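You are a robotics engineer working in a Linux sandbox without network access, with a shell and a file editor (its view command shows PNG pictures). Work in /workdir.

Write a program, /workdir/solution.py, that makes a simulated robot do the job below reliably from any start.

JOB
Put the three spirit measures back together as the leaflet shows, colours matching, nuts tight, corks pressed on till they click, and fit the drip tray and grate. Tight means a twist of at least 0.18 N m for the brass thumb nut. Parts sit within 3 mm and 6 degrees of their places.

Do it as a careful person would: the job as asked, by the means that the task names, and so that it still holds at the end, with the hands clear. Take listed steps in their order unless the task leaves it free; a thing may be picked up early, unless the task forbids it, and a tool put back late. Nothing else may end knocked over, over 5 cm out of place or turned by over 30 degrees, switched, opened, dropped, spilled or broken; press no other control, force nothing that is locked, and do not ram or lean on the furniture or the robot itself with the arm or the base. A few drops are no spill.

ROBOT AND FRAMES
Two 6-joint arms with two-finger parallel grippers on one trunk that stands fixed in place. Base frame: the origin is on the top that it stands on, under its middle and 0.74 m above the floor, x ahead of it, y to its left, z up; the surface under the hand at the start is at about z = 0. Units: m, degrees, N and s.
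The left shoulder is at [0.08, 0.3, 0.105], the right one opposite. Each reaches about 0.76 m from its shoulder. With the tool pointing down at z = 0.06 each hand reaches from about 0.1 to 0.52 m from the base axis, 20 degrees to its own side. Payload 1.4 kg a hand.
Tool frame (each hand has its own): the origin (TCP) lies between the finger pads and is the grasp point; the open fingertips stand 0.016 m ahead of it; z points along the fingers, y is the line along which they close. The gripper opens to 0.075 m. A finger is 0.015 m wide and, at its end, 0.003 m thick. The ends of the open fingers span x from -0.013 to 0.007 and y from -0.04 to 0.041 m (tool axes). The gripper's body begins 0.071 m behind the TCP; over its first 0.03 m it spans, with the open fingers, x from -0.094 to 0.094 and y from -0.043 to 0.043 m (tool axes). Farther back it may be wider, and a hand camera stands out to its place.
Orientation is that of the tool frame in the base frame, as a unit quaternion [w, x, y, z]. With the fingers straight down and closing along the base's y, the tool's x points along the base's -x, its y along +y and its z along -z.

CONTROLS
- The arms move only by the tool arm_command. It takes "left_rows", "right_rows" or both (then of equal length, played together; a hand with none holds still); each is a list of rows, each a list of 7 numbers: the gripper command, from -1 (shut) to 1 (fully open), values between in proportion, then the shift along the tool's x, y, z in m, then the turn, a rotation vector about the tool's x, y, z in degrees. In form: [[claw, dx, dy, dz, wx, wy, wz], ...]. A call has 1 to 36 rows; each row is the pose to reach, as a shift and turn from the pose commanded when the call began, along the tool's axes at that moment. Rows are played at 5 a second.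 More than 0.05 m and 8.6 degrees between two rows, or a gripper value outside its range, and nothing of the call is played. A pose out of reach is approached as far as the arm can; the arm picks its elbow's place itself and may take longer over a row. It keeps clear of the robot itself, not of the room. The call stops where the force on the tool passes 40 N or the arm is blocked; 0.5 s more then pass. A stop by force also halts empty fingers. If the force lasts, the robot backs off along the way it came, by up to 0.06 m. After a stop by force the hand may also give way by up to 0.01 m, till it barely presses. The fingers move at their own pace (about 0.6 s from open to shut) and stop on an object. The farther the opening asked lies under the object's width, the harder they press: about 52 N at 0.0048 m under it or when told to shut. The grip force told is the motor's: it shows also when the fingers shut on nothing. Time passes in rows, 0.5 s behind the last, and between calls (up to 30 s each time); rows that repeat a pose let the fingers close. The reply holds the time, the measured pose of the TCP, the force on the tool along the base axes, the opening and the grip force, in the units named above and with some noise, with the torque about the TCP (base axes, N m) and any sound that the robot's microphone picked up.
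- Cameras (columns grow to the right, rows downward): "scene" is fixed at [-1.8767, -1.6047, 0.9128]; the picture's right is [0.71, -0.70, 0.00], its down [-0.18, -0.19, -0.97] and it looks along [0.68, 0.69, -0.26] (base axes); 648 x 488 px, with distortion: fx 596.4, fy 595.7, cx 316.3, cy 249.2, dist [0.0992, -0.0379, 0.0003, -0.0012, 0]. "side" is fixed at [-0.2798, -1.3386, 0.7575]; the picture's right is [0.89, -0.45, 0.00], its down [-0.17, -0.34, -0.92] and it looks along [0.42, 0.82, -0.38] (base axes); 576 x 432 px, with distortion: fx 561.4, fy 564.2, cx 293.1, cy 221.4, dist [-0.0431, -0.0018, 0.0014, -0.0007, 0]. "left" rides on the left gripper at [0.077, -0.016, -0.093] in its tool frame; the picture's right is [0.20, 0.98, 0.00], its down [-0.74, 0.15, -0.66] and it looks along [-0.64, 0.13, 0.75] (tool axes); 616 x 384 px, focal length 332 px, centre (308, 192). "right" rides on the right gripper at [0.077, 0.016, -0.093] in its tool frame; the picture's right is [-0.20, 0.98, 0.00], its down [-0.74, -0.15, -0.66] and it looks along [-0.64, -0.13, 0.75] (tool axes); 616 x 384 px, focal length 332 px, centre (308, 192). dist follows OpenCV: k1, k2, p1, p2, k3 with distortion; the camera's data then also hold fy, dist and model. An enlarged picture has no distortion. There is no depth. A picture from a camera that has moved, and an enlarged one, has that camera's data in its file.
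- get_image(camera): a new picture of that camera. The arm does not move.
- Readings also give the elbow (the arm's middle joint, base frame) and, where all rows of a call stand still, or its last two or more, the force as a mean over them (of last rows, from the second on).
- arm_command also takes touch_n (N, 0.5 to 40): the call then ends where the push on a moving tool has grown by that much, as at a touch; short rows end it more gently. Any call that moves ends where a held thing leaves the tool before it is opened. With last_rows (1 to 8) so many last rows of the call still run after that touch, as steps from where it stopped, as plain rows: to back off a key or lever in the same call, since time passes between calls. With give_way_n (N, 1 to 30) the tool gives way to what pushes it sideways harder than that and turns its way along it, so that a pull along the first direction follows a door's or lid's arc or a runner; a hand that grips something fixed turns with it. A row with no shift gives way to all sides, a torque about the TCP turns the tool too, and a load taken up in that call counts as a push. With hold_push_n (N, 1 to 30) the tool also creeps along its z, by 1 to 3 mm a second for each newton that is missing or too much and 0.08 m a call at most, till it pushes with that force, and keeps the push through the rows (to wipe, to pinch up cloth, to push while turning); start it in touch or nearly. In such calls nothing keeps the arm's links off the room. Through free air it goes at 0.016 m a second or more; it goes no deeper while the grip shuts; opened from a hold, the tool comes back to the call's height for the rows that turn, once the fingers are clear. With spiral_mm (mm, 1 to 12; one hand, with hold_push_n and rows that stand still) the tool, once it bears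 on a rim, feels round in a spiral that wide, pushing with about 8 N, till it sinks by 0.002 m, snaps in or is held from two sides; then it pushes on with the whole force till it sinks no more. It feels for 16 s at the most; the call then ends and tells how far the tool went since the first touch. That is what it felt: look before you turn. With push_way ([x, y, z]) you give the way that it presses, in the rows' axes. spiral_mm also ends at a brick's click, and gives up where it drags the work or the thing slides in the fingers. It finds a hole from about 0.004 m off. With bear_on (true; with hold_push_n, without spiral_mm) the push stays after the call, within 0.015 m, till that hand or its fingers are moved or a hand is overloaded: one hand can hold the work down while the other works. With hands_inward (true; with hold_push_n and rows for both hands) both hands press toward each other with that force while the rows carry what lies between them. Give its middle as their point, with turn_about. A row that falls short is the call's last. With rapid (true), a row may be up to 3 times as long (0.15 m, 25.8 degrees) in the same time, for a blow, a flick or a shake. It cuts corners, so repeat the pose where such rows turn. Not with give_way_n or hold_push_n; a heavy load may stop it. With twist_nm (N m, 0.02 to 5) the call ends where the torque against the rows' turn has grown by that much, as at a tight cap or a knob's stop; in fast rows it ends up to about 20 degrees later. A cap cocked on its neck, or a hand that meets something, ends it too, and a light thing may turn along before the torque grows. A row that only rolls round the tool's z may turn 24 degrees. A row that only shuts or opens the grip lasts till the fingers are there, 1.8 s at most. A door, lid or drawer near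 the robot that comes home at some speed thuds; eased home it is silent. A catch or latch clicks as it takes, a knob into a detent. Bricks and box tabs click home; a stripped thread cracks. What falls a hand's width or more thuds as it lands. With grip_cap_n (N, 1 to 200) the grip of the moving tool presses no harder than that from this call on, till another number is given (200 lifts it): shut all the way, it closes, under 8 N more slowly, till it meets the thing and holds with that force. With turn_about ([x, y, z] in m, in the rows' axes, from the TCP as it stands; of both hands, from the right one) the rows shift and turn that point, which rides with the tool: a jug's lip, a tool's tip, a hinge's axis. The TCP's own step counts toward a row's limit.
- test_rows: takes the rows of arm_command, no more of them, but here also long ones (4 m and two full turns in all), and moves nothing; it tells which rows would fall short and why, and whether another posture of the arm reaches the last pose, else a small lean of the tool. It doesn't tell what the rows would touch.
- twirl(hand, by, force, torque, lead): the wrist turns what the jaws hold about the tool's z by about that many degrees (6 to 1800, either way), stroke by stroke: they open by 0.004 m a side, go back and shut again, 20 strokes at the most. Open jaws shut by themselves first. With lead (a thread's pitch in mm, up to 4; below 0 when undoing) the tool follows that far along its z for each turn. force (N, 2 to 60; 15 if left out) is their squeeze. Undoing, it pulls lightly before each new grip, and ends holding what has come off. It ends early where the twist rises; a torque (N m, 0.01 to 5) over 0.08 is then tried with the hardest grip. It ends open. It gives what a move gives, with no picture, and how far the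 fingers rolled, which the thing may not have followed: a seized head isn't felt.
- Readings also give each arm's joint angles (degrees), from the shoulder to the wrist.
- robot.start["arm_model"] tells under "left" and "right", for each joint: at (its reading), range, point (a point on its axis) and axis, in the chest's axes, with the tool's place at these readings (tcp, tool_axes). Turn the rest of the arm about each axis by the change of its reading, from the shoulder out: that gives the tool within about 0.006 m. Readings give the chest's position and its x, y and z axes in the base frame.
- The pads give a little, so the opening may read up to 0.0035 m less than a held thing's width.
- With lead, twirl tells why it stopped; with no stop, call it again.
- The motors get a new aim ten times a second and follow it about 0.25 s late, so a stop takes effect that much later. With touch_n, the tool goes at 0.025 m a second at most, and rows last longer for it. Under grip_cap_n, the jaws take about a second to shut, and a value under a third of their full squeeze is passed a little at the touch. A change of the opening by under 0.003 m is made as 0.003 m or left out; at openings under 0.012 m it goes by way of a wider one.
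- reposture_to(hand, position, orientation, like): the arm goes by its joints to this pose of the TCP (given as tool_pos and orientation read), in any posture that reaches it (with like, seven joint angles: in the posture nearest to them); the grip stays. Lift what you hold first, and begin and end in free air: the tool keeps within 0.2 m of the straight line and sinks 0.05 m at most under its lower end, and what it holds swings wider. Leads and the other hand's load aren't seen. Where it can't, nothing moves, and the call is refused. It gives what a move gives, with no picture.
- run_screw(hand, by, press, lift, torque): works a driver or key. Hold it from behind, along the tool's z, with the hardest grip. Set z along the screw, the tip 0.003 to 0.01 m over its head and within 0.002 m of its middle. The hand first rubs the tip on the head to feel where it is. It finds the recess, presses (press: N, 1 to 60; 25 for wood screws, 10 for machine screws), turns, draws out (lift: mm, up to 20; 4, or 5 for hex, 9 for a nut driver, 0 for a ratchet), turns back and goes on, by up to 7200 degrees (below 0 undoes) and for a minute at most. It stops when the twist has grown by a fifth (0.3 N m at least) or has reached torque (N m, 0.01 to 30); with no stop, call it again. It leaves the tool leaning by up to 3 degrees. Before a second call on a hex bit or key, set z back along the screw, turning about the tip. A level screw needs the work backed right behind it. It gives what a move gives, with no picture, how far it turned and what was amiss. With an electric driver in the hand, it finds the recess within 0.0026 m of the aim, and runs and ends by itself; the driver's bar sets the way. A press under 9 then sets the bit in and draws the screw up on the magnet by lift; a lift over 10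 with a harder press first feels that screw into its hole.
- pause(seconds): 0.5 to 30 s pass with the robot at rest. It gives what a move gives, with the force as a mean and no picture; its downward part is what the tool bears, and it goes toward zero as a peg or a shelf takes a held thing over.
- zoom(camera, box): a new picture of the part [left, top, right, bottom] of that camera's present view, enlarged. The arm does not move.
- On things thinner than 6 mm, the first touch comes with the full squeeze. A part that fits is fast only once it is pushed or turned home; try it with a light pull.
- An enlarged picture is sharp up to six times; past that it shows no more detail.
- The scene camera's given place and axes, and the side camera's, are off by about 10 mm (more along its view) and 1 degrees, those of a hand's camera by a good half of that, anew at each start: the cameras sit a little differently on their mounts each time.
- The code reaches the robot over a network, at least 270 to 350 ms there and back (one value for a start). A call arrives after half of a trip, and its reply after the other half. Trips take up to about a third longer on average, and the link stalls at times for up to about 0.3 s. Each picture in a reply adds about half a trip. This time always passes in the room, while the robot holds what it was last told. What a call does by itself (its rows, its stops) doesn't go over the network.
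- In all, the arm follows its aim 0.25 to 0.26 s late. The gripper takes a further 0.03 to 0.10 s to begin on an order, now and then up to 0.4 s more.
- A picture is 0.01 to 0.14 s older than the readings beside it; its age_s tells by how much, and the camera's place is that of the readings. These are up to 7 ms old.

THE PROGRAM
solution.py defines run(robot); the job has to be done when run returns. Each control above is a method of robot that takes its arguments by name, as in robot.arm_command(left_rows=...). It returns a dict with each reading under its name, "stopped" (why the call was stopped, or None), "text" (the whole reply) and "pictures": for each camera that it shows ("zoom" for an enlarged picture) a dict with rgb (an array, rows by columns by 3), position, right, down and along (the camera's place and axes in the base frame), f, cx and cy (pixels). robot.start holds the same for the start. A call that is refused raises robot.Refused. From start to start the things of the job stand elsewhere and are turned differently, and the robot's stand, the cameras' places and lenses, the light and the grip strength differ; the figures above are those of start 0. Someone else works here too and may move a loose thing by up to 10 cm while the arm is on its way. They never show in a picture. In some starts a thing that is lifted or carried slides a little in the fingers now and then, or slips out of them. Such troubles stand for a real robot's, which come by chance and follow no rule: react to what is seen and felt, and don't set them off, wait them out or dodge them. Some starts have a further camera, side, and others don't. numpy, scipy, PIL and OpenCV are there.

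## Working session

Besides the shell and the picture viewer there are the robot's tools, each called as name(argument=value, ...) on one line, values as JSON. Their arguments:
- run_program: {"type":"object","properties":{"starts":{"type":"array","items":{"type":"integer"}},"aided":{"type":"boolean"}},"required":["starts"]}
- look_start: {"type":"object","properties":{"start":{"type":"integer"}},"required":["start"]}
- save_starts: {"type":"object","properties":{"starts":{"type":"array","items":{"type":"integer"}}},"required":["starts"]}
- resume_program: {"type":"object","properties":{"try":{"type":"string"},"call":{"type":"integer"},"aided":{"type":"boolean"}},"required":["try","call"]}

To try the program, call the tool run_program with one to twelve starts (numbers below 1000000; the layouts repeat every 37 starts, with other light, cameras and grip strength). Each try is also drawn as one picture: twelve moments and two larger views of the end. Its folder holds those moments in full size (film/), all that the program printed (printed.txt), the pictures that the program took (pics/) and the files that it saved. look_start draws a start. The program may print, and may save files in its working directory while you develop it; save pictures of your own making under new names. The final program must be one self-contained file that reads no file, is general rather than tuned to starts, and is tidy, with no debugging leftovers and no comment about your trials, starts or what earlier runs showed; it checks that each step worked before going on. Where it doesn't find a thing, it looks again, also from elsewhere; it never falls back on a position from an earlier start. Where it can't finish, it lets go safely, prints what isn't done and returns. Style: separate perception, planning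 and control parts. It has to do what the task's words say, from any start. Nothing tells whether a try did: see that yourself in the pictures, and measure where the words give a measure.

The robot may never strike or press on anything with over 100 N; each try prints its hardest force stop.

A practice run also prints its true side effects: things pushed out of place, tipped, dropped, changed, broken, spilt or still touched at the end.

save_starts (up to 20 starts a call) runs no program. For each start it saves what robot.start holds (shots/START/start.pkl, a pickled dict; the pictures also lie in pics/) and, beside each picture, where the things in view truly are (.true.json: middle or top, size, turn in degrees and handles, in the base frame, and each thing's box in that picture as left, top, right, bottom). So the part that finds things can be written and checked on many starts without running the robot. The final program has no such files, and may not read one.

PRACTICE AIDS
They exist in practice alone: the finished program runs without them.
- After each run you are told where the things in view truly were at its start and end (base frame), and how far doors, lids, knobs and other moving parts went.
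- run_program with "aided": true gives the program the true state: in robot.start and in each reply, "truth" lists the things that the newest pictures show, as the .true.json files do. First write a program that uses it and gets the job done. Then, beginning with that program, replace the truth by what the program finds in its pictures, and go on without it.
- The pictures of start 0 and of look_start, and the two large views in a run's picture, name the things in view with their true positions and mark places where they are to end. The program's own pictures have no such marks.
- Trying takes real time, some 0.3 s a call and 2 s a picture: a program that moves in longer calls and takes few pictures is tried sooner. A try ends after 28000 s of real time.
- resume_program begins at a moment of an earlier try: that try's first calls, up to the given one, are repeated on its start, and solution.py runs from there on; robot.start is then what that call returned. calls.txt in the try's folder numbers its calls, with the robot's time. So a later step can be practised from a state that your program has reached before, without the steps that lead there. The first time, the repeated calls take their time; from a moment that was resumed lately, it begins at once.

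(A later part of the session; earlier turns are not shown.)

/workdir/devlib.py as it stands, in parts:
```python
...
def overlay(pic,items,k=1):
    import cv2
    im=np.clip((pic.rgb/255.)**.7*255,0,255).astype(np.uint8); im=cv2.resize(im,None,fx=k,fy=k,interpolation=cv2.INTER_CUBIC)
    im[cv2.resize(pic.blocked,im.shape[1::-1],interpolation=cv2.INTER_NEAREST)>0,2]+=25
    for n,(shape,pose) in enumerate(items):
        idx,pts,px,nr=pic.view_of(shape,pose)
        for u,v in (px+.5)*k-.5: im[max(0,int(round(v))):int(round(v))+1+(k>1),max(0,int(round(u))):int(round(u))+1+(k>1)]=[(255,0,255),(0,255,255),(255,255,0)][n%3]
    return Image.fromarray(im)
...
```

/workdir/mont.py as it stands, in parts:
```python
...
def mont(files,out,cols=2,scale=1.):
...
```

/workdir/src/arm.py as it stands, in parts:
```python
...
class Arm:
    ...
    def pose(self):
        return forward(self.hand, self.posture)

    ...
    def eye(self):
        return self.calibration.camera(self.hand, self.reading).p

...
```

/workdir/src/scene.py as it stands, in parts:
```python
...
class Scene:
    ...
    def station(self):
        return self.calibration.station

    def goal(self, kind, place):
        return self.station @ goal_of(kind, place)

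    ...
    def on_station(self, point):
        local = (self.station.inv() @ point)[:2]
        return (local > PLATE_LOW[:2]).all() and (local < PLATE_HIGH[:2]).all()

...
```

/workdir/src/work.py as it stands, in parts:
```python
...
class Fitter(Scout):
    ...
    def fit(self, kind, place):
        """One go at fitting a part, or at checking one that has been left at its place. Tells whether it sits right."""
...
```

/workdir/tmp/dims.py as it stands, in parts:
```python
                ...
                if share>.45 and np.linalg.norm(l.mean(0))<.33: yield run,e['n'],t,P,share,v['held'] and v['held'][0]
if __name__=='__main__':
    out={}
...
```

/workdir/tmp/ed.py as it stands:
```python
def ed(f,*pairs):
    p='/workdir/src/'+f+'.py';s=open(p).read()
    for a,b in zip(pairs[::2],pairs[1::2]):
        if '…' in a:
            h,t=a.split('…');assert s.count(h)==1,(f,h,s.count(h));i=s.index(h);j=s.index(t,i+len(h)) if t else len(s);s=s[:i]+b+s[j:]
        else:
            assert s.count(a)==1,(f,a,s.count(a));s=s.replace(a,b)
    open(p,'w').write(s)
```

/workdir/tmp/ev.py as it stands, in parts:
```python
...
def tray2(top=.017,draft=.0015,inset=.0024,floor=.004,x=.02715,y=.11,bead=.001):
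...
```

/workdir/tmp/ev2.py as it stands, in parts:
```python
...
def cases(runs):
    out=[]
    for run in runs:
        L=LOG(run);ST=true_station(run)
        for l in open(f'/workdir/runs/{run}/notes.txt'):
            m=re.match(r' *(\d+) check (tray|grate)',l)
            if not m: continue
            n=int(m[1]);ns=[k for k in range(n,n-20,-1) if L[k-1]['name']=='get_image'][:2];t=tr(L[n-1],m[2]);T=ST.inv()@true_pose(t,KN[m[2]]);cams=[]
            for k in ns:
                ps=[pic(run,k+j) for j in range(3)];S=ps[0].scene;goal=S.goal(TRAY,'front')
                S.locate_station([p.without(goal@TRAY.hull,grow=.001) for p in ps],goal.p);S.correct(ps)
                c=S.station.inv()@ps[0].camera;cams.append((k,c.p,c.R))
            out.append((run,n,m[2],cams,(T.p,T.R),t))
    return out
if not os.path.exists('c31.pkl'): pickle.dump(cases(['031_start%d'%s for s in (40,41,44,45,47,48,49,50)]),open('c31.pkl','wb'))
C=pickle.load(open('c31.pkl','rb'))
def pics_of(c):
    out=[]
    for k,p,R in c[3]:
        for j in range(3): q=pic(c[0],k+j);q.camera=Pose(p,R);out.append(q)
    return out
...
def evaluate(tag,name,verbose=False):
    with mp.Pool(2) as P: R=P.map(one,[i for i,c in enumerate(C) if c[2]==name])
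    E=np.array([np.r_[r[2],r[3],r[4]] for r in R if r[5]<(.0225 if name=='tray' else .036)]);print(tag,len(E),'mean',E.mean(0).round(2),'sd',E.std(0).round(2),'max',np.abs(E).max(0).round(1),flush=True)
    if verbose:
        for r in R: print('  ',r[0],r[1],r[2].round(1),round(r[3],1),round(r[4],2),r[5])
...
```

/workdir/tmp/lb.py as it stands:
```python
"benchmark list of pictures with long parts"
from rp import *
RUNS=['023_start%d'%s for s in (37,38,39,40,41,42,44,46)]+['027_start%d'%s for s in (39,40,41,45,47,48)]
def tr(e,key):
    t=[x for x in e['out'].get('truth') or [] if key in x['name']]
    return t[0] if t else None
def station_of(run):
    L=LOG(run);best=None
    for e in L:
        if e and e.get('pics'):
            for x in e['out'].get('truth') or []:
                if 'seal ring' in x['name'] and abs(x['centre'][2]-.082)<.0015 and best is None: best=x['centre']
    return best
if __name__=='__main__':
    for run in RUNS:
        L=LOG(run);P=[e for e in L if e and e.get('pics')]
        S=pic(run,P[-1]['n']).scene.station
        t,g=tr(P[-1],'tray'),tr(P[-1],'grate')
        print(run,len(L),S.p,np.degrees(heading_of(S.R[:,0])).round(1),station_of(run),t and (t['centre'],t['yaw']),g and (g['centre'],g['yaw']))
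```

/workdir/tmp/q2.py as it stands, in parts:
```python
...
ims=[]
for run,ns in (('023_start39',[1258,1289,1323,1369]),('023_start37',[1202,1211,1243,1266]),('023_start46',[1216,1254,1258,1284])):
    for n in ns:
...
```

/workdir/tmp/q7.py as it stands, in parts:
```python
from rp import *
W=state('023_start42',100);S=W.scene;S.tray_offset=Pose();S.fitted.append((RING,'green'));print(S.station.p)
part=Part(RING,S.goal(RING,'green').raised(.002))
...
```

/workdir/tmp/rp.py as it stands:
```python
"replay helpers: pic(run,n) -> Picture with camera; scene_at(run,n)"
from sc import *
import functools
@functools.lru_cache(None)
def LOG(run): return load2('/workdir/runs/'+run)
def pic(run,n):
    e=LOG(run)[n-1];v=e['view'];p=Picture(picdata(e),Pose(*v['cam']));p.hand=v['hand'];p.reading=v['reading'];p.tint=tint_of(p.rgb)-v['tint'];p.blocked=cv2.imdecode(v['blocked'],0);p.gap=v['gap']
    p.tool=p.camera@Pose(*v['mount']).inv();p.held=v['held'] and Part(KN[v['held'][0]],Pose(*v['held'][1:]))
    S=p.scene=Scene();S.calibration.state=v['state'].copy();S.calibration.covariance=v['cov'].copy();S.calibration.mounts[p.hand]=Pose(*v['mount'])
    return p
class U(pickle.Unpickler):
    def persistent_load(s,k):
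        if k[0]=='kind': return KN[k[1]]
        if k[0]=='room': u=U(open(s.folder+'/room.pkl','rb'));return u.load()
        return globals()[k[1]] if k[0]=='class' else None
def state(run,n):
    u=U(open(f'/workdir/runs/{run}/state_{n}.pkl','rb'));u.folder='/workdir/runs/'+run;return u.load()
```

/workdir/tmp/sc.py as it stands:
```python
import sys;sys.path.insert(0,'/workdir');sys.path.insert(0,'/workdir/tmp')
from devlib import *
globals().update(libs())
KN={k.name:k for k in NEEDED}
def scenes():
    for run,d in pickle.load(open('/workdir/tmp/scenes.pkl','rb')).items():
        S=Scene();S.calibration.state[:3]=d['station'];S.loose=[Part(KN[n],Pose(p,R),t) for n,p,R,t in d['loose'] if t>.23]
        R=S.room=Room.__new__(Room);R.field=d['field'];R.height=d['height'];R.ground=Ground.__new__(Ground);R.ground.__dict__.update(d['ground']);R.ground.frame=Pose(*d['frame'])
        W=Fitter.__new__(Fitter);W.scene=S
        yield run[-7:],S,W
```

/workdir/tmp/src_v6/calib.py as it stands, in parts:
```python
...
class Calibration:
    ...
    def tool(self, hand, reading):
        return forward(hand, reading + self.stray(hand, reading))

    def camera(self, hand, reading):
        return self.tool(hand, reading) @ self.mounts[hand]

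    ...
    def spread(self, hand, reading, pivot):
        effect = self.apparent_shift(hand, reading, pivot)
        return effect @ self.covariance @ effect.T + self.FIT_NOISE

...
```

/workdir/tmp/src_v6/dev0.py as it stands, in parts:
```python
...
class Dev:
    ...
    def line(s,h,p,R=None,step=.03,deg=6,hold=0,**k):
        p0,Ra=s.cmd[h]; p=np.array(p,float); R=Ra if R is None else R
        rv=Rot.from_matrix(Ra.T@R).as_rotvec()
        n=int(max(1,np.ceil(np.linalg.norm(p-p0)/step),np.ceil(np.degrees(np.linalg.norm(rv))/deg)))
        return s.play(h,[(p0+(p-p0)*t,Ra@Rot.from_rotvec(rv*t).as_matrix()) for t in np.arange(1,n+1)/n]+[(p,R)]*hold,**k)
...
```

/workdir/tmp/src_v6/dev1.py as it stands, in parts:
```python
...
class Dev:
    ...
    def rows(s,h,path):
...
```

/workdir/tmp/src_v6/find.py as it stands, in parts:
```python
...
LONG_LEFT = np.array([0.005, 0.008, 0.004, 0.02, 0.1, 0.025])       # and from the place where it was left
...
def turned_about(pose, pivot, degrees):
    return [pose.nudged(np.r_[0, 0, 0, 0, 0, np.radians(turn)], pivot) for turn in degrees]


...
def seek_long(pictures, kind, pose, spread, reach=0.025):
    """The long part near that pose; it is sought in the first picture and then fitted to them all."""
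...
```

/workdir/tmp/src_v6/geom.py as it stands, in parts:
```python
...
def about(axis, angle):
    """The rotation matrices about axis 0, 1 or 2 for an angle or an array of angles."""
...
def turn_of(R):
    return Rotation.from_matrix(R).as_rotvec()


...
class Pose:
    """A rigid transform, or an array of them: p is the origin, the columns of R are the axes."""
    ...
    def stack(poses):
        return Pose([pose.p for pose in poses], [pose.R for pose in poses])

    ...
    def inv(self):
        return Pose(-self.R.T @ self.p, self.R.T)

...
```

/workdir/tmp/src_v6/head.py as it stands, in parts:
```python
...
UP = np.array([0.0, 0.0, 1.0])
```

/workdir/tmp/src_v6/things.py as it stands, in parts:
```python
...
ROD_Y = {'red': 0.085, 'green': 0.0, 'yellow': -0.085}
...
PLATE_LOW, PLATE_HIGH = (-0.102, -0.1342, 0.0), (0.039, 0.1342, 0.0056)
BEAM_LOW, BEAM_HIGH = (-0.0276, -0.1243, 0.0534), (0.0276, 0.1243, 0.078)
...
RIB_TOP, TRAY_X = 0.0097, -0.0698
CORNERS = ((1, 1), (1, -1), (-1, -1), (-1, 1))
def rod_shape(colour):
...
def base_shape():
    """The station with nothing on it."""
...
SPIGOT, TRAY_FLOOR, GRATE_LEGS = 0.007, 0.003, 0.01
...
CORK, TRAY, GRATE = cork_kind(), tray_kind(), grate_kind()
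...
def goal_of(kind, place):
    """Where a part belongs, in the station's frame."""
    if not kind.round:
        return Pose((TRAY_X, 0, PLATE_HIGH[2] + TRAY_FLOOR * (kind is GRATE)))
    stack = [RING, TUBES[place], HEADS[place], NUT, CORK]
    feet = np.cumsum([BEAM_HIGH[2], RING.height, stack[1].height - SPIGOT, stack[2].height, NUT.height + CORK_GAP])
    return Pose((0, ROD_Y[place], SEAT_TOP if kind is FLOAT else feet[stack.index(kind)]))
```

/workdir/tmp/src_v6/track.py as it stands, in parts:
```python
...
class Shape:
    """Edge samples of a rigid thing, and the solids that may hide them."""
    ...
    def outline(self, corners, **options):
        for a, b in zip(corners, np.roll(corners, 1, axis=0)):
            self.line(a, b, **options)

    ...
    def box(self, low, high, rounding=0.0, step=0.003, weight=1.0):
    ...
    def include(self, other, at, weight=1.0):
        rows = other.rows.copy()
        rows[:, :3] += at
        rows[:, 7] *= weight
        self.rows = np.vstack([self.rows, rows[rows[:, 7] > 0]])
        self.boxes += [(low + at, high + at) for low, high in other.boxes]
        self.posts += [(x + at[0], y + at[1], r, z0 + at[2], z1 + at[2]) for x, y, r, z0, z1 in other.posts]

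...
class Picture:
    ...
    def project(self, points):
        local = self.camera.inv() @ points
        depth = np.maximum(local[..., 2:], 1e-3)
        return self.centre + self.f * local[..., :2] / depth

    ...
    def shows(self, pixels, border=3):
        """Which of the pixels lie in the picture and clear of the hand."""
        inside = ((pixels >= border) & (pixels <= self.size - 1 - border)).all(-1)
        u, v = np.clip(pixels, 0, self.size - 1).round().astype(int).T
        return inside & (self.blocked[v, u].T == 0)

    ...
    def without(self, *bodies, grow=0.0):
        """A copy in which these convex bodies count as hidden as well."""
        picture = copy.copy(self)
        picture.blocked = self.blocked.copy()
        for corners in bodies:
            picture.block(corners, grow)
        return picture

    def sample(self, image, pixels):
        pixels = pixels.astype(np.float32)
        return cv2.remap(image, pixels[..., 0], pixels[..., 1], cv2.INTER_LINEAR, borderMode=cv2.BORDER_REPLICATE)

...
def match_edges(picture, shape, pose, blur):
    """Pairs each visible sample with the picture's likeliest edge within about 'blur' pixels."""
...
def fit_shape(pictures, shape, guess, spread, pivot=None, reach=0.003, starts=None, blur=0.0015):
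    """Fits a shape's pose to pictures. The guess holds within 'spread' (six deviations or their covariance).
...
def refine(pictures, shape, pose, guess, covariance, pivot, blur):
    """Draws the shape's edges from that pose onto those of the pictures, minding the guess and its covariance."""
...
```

View /workdir/tmp/m.png

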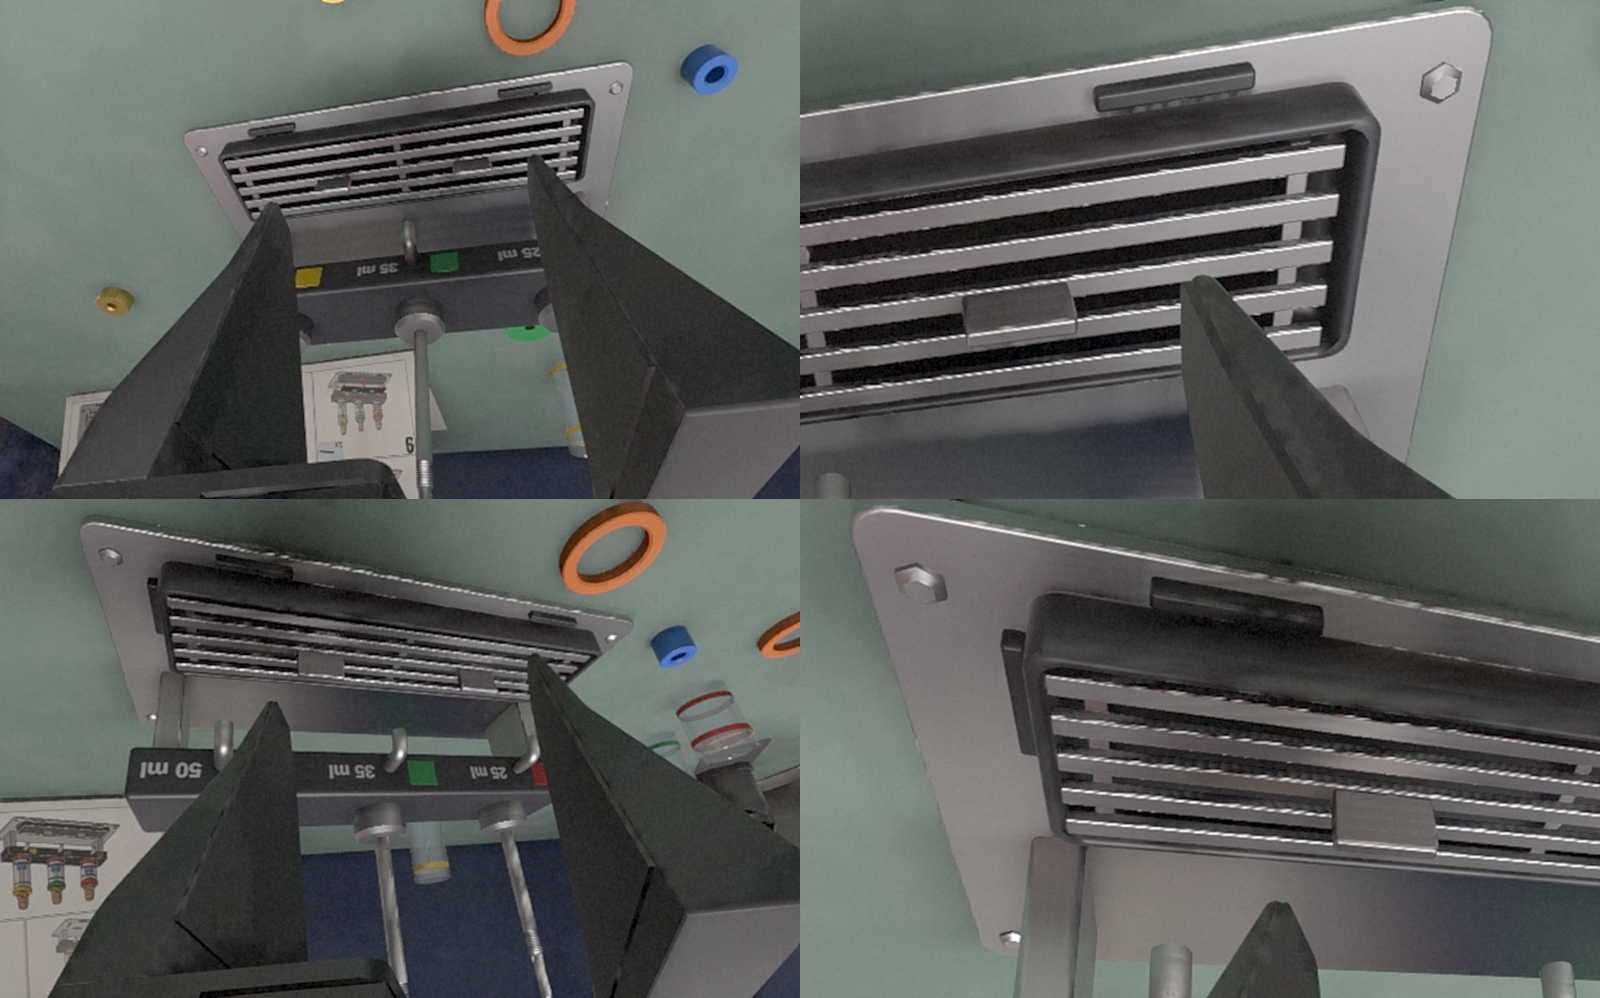

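```bash
cd /workdir/tmp; cat > v1.py <<'EOF'
from ev2 import *
c=[c for c in C if c[0][-2:]==sys.argv[1] and c[1]==int(sys.argv[2])][0];ps=pics_of(c);ims=[]
part=seek_long(ps,GRATE,goal_of(GRATE,'front'),LONG_LEFT,.03)
for p in (ps[1],ps[2],ps[4],ps[5]):
    ims.append(overlay(p,[(GRATE.shape,Pose(*c[4])),(GRATE.shape,part.pose),(base_shape(),Pose())],2))
mont(ims,'/workdir/tmp/m.png',2,.65)
print(part.pose.p,np.degrees(turn_of(part.pose.R)),c[4][0],[x[1] for x in c[3]])
EOF
python3 v1.py 40 234
```

```text
[-0.0698 -0.0012  0.0112] [-1.1068  1.4966 -0.7095] [-0.0679 -0.0014  0.009 ] [array([-0.2132,  0.0255,  0.2458]), array([-0.2286, -0.0822,  0.1542])]
```

View /workdir/tmp/m.png

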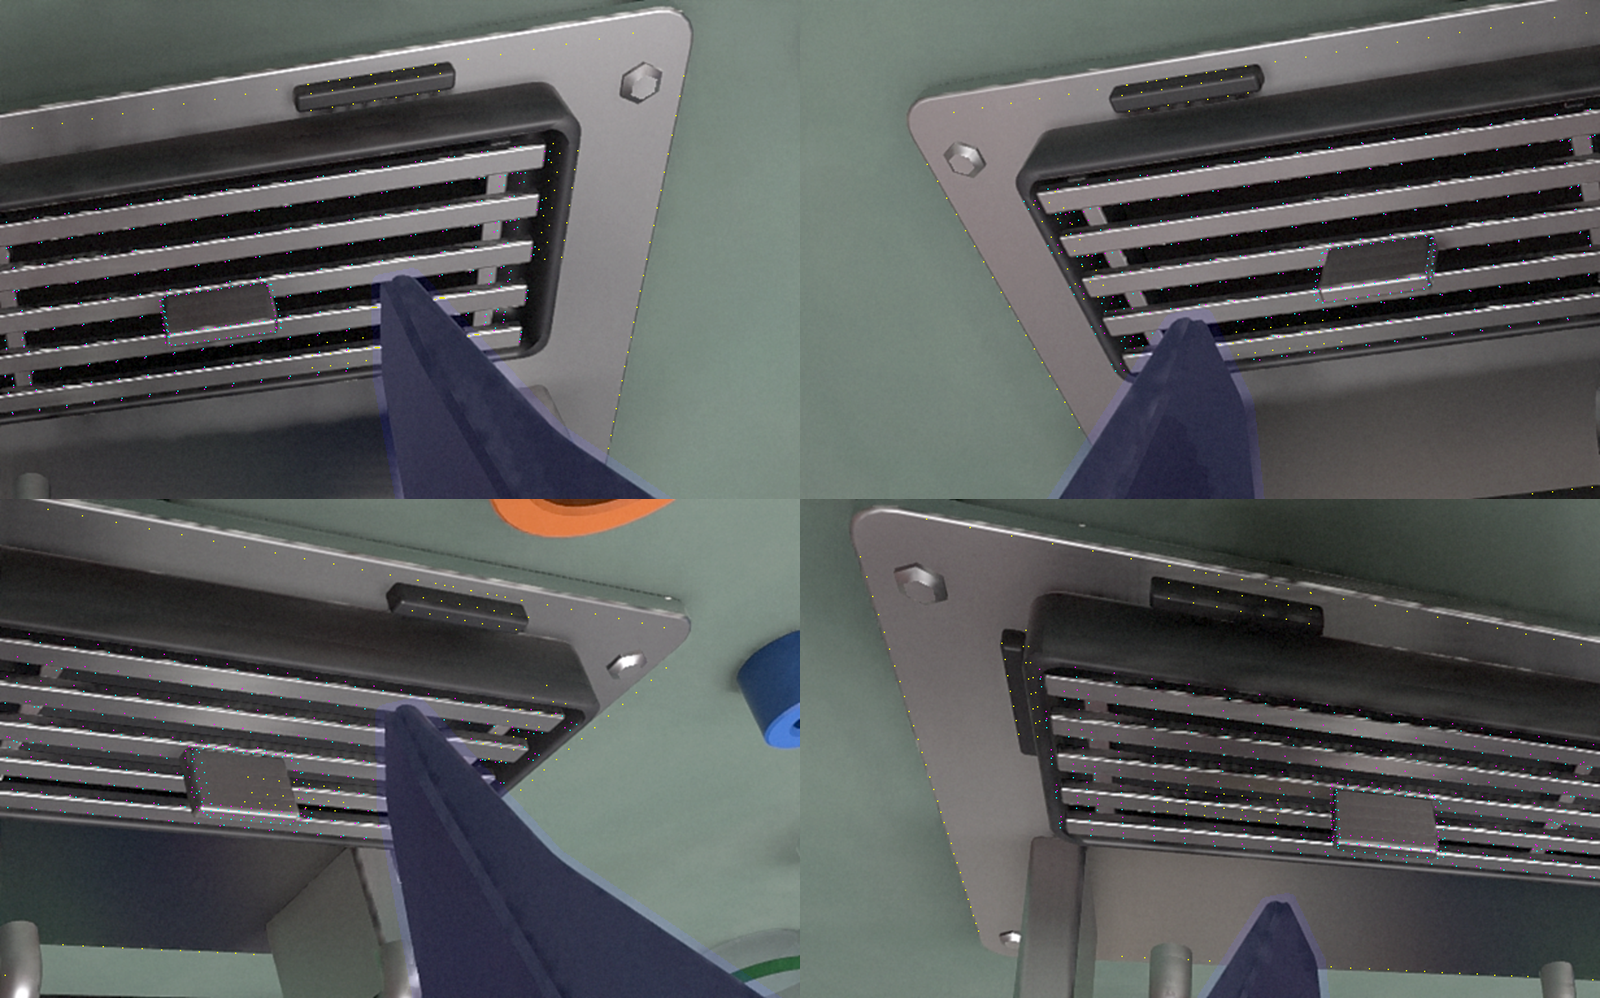

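```bash
cd /workdir/tmp; cat > v2.py <<'EOF'
from ev2 import *
# top-down rectified views of the plate, from the high check views
ims=[]
sel=[c for c in C if c[2]=='tray']
for c in [sel[0],sel[2],sel[-6]]:
    ps=pics_of(c);hi=[p for p in ps if p.camera.p[2]>.19] or ps
    x,y=np.meshgrid(np.arange(-.12,-.02,.0002),np.arange(-.145,.145,.0002),indexing='ij')
    P=np.stack([x,y,0*x+.005],-1);out=None
    for p in hi[:3]:
        px=p.project(P);im=p.sample(p.rgb,px);ok=p.shows(px)
        out=im if out is None else np.where(ok[...,None],im,out)
    out=np.ascontiguousarray((255*(out/255.)**.6).astype('u1'))
    for xx in np.arange(-.12,-.02,.01): out[int(round((xx+.12)/.0002)),::8]=(255,255,0)
    for yy in np.arange(-.14,.145,.01): out[::8,int(round((yy+.145)/.0002))]=(0,255,255)
    ims.append(Image.fromarray(out[:330]));print(c[0],c[1],hi[0].camera.p)
mont(ims,'/workdir/tmp/m.png',1,1)
EOF
python3 v2.py
```

```text
031_start40 145 [-0.2146  0.0249  0.2405]
031_start44 131 [-0.0817  0.0115  0.2289]
031_start49 119 [-0.1231  0.0203  0.2043]
```

View /workdir/tmp/m.png

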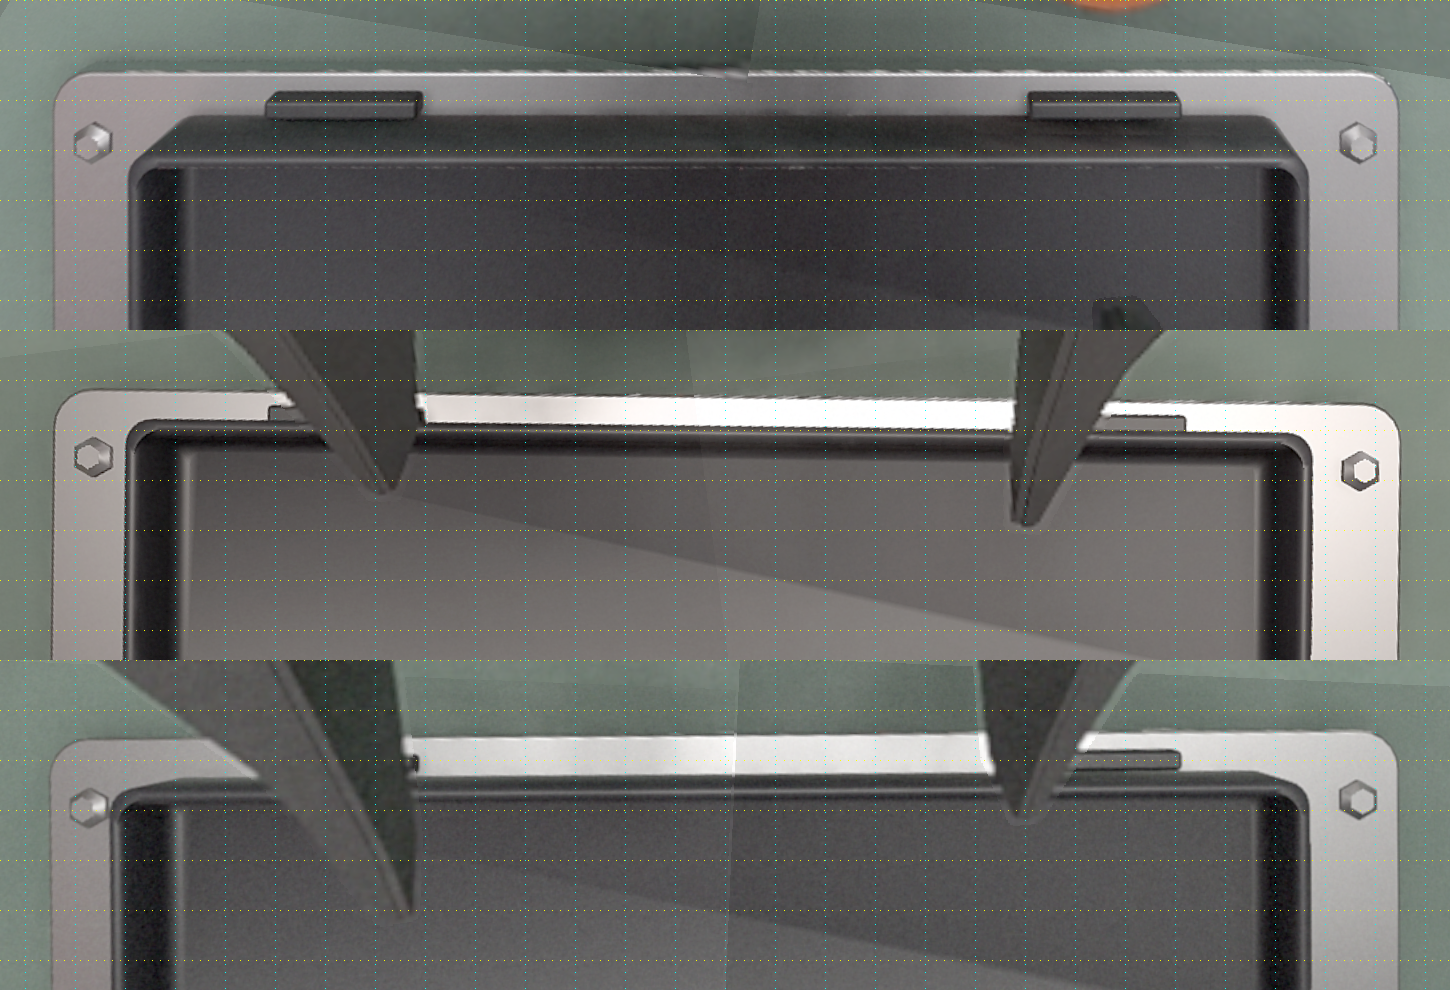

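```bash
cd /workdir/tmp; cat > ba2.py <<'EOF'
from rp import *
from dims import tr
import multiprocessing as mp,os
cv2.setNumThreads(1)
P0=dict(xf=-.105,xb=.039,ys=.1342,zt=.0052,rc=.008,bx=-.0918,by=.1265,bxb=.026,br=.0041,bz=.0062,rf=-.1003,rb=-.0393,re=.113,ry=.075,rl=.015,el=.014,rw=.0017,rt=.0097,lx=.02,ly=.11,lw=.008)
def shape_of(p):
    globals().update(p);s=Shape();s.box((xf,-ys,0),(xb,ys,zt),weight=0);s.box(BEAM_LOW,BEAM_HIGH,rounding=.0016,step=.004)
    def ln(a,b,n,w=1.): s.line(a,b,step=np.linalg.norm(np.subtract(a,b))/n,weight=w)
    for x in (xf,xb): ln((x,-ys+rc,zt),(x,ys-rc,zt),42)
    for d in (1,-1):
        ln((xf+rc,d*ys,zt),(xb-rc,d*ys,zt),32)
        for x,e,b in ((xf,-1,bx),(xb,1,bxb)):
            t=np.linspace(0,np.pi/2,4);c=np.c_[x-e*rc+e*rc*np.cos(t),d*(ys-rc+rc*np.sin(t)),zt+0*t]
            for a,b_ in zip(c,c[1:]): ln(a,b_,2)
            t=np.arange(7)*np.pi/3;c=np.c_[b+br*np.cos(t),d*by+br*np.sin(t),bz+0*t]
            for a,b_ in zip(c,c[1:]): ln(a,b_,2)
        s.box((-lx,d*ly-lw,0),(lx,d*ly+lw,BEAM_LOW[2]),weight=0)
        for x in (-lx,lx):
            for y in (-lw,lw): ln((x,d*ly+y,.008),(x,d*ly+y,.05),10,.5)
        for x,y,half in ((TRAY_X,re,(el,rw)),(rf,ry,(rw,rl)),(rb,ry,(rw,rl))):
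            m=np.array([x,d*y]);s.box((*m-half,zt),(*m+half,rt),weight=0)
            for z in (zt,rt):
                c=[(*(m+np.multiply(half,k)),z) for k in CORNERS]
                for a,b_ in zip(c,np.roll(c,1,0)): ln(a,b_,7 if np.linalg.norm(np.subtract(a,b_))>.01 else 2)
    for colour,y in ROD_Y.items():
        s.include(rod_shape(colour),np.array([0,y,0]));s.outline([(-0.0282,y+0.019+i*0.0082,0.0654+j*0.00745) for i,j in CORNERS])
        s.line((-0.028,y,0.0613),(-0.046,y,0.0613),0.0039);s.box((-0.052,y-0.003,0.0466),(-0.027,y+0.003,0.0646),weight=0)
    return s
def groups():
    G=[]
    for run in ['031_start%d'%s for s in (40,41,44,45,47,48,49,50)]+['028_start39','023_start42','023_start46']:
        L=LOG(run);ns=[int(l.split()[0]) for l in open(f'/workdir/runs/{run}/notes.txt') if ' station ' in l and 'doubt' in l]
        for n in sorted(set(ns)):
            e=L[n-1]
            if not e.get('view') or n<45 or (run<'028' and n>70): continue
            k=n
            while L[k-1]['name']=='zoom' and L[k-2].get('view'): k-=1
            if L[k-1]['name']!='get_image' or (e['view']['held'] and e['view']['held'][0]!='tray'): continue
            G.append((run,list(range(k,n+1))))
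    return G
G=groups();CAM={}
def load(g):
    ps=[pic(g[0],n) for n in g[1]];S=ps[0].scene;out=[]
    t=tr(LOG(g[0])[g[1][0]-1],'tray')
    for p in ps:
        if p.held: p=p.without(p.tool@p.held.pose@TRAY.hull,grow=.001)
        elif t and S.on_station(np.array(t['centre'])): p=p.without(S.goal(TRAY,'front')@TRAY.hull,grow=.001)
        p.camera=S.station.inv()@p.camera;out.append(p)
    return out,S.calibration.spread(ps[0].hand,ps[0].reading,S.station@(-.04,0,.04)),S.station
def one(a):
    i,p,pose=a;ps,sp,st=load(G[i]);ax=np.kron(np.eye(2),st.R.T);sp=ax@sp@ax.T;s=shape_of(p);piv=np.array([-.04,0,.04])
    if pose is None: fit=fit_shape(ps,s,Pose(),sp,piv,.012,turned_about(Pose(),piv,(0,-1,1)),.002)
    else: fit=refine(ps,s,Pose(*pose),Pose(),sp,piv,.0008)
    D=np.stack([(shape_of({**p,k:p[k]+1e-5}).rows[:,:3]-s.rows[:,:3])/1e-5 for k in p],-1);n=len(p);H=np.zeros((6+n,6+n));b=np.zeros(6+n)
    for pc in ps:
        px=np.linalg.norm(piv-pc.camera.p)/pc.f;w=max(.0005/px,1.2);idx,pts,_,nr,off,odds=match_edges(pc,s,fit.pose,w);l=pc.camera.inv()@pts
        sl=(np.c_[nr,-(nr*l[:,:2]).sum(1)/l[:,2]]*pc.f/l[:,2:])@pc.camera.R.T;J=np.c_[sl,np.cross(pts-piv,sl),np.einsum('ni,nik->nk',sl,D[idx])];W=odds*s.rows[idx,7]/w**2
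        H+=J.T@(J*W[:,None]);b+=J.T@(W*off)
    A=np.linalg.inv(H[:6,:6]+np.linalg.inv(sp));return (fit.pose.p,fit.pose.R),fit.support,H[6:,6:]-H[6:,:6]@A@H[:6,6:],b[6:]-H[6:,:6]@A@b[:6]
if __name__=='__main__':
    p=dict(P0);poses=[None]*len(G);print(len(G))
    with mp.Pool(2) as P:
        for it in range(6):
            R=P.map(one,[(i,p,poses[i]) for i in range(len(G))]);poses=[r[0] for r in R];ok=[r for r in R if r[1]>.5]
            d=np.linalg.solve(sum(r[2] for r in ok)+np.eye(len(p))/.002**2,sum(r[3] for r in ok));p={k:v+1.5*x for (k,v),x in zip(p.items(),d)}
            print(len(ok),np.mean([r[1] for r in R]).round(3),' '.join('%s=%.1f'%(k,v*1000) for k,v in p.items()),flush=True)
    pickle.dump((p,poses),open('ba2.pkl','wb'))
EOF
time timeout 570 python3 ba2.py
```

```text
138
137 0.708 xf=-105.4 xb=39.2 ys=134.2 zt=5.3 rc=7.4 bx=-91.9 by=126.3 bxb=26.8 br=4.0 bz=5.9 rf=-100.5 rb=-39.4 re=113.1 ry=75.1 rl=14.7 el=14.4 rw=1.6 rt=9.4 lx=20.3 ly=109.8 lw=7.6
137 0.72 xf=-105.4 xb=39.2 ys=134.3 zt=5.3 rc=7.2 bx=-91.9 by=126.1 bxb=27.0 br=4.0 bz=6.0 rf=-100.5 rb=-39.4 re=113.1 ry=75.1 rl=14.7 el=14.6 rw=1.6 rt=9.3 lx=20.7 ly=109.5 lw=7.3
137 0.722 xf=-105.4 xb=39.2 ys=134.3 zt=5.3 rc=7.2 bx=-91.9 by=126.0 bxb=27.2 br=4.1 bz=6.0 rf=-100.5 rb=-39.4 re=113.1 ry=75.1 rl=14.7 el=14.6 rw=1.7 rt=9.3 lx=20.9 ly=109.5 lw=7.2
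137 0.723 xf=-105.5 xb=39.2 ys=134.3 zt=5.3 rc=7.2 bx=-91.9 by=125.9 bxb=27.3 br=4.1 bz=6.0 rf=-100.4 rb=-39.3 re=113.1 ry=75.1 rl=14.7 el=14.6 rw=1.7 rt=9.3 lx=21.0 ly=109.5 lw=7.2
137 0.723 xf=-105.5 xb=39.2 ys=134.3 zt=5.3 rc=7.1 bx=-91.9 by=125.9 bxb=27.4 br=4.1 bz=6.0 rf=-100.4 rb=-39.3 re=113.1 ry=75.1 rl=14.7 el=14.6 rw=1.7 rt=9.2 lx=21.0 ly=109.6 lw=7.1
137 0.724 xf=-105.4 xb=39.2 ys=134.3 zt=5.3 rc=7.1 bx=-91.9 by=125.9 bxb=27.4 br=4.1 bz=6.0 rf=-100.4 rb=-39.3 re=113.1 ry=75.1 rl=14.7 el=14.6 rw=1.7 rt=9.3 lx=21.0 ly=109.6 lw=7.1
real	1m53.173s
user	3m33.539s
sys	0m1.584s
```

```bash
cd /workdir/tmp; cat > e32.py <<'EOF'
from ed import ed
ed('things',"PLATE_LOW, PLATE_HIGH = (-0.102, -0.1342, 0.0), (0.039, 0.1342, 0.0056)","PLATE_LOW, PLATE_HIGH = (-0.1054, -0.1343, 0.0), (0.0392, 0.1343, 0.0053)",
"RIB_TOP, TRAY_X = 0.0097, -0.0698","RIB_TOP, TRAY_X = 0.0093, -0.0699",
"    shape.box(PLATE_LOW, PLATE_HIGH, weight=0)…    for colour, y in ROD_Y.items():",'''    shape.box(PLATE_LOW, PLATE_HIGH, weight=0)
    shape.box(BEAM_LOW, BEAM_HIGH, rounding=0.0016, step=0.004)
    (front, _, _), (back, left, top), rounding = PLATE_LOW, PLATE_HIGH, 0.0071
    middles = [(x, side * (left - rounding), top) for x, side in
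               ((back - rounding, 1), (front + rounding, 1), (front + rounding, -1), (back - rounding, -1))]
    shape.outline([middle + about(2, np.radians(90 * corner + turn))[:, 0] * rounding
                   for corner, middle in enumerate(middles) for turn in (0, 30, 60, 90)], step=0.005)
    for side in (1, -1):
        for x in (-0.0919, 0.0274):
            shape.outline((x, side * 0.1259, 0.006) + about(2, np.arange(6) * np.pi / 3)[..., 0] * 0.0041)
        shape.box((-0.021, side * 0.1096 - 0.0071, top), (0.021, side * 0.1096 + 0.0071, BEAM_LOW[2]), weight=0)
        for i, j in CORNERS:
            foot = np.array([i * 0.021, side * 0.1096 + j * 0.0071, 0.008])
            shape.line(foot, foot + 0.042 * UP, step=0.004, weight=0.5)
        for x, y, half in ((TRAY_X, 0.1131, (0.0146, 0.0017)), (-0.1004, 0.0751, (0.0017, 0.0147)),
                           (-0.0393, 0.0751, (0.0017, 0.0147))):
            middle = np.array([x, side * y])
            shape.box((*middle - half, top), (*middle + half, RIB_TOP), step=0.0042)
''',"SPIGOT, TRAY_FLOOR, GRATE_LEGS = 0.007, 0.003, 0.01","SPIGOT, TRAY_FLOOR, GRATE_LEGS = 0.007, 0.0034, 0.01")
EOF
python3 e32.py; cat > v3.py <<'EOF'
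from ev2 import *
from ev import tray2
evaluate('grate','grate',True);evaluate('tray','tray',True);TRAY.shape=tray2();evaluate('tray2','tray')
EOF
rm c31.pkl; time python3 v3.py
```

```text
grate 11 mean [ 0.04  0.31 -0.54 -0.05  0.72] sd [0.65 0.28 0.53 0.7  0.02] max [1.3 0.8 2.  1.9 0.8]
   40 234 [ 0.2  0.5 -0.2] 0.8 0.76 0.035
   40 287 [ 0.4  0.5 -0.5] -0.1 0.76 0.035
   41 224 [ 1.  -0.1 -0.3] 0.1 0.71 0.035
   41 229 [ 0.5 -0.  -0.7] 0.0 0.72 0.035
   41 277 [-0.4  0.4 -0.1] 0.6 0.72 0.035
   41 282 [-0.4  0.6 -0.3] 0.6 0.7 0.035
   44 199 [ 2.1  0.7 -3.8] -5.7 0.7 0.044
   44 204 [ 0.3  0.9 -1.5] -1.8 0.74 0.044
   44 264 [ 3.   0.6 -4.7] -8.5 0.64 0.049
   44 269 [ 1.8  0.8 -4.8] -5.4 0.53 0.049
   44 318 [-0.1  0.8 -1. ] -0.6 0.73 0.035
   45 236 [-0.3  0.3 -0. ] 0.3 0.67 0.035
   48 188 [-1.3  0.1 -0.4] -0.2 0.72 0.035
   49 189 [-0.2  0.  -0.5] -0.2 0.72 0.035
   50 253 [ 0.  -0.1 -0.5] -0.2 0.7 0.039
   50 258 [-0.  -0.  -0.4] 0.2 0.73 0.039
   50 307 [ 1.   0.2 -2. ] -1.9 0.72 0.035
tray 9 mean [ 0.86  0.21 -0.49  0.88  0.58] sd [0.79 0.4  0.33 0.45 0.04] max [2.1 0.7 1.1 1.6 0.6]
   40 145 [ 0.9  0.6 -0.8] 0.5 0.62 0.022
   41 153 [-0.3  0.1 -0.1] 1.3 0.59 0.022
   44 131 [ 0.3  0.7 -0.1] 1.3 0.58 0.022
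   45 136 [ 0.  -0.7 -0.4] 1.6 0.53 0.022
   47 124 [ 2.1 -0.1 -0.6] 1.0 0.51 0.022
   47 129 [ 1.7  0.1 -0.7] 0.1 0.6 0.022
   48 119 [ 0.4  0.4 -0.2] 0.7 0.6 0.022
   49 119 [ 0.9  0.4 -0.4] 1.0 0.62 0.022
   50 124 [ 0.2 -0.4  0.2] 0.7 0.56 0.027
   50 133 [ 0.3 -0.5 -0.2] -0.8 0.54 0.027
   50 138 [ 0.5 -0.1  0.2] 1.1 0.5 0.027
   50 142 [ 1.8 -0.8 -0.3] 0.4 0.55 0.027
   50 181 [ 1.8  0.3 -1.1] 0.4 0.58 0.022
tray2 9 mean [-0.04  0.34 -1.03  0.78  0.59] sd [1.3  0.53 0.79 0.79 0.05] max [3.  1.3 2.9 1.7 0.6]
real	1m17.347s
user	2m24.799s
sys	0m2.079s
```

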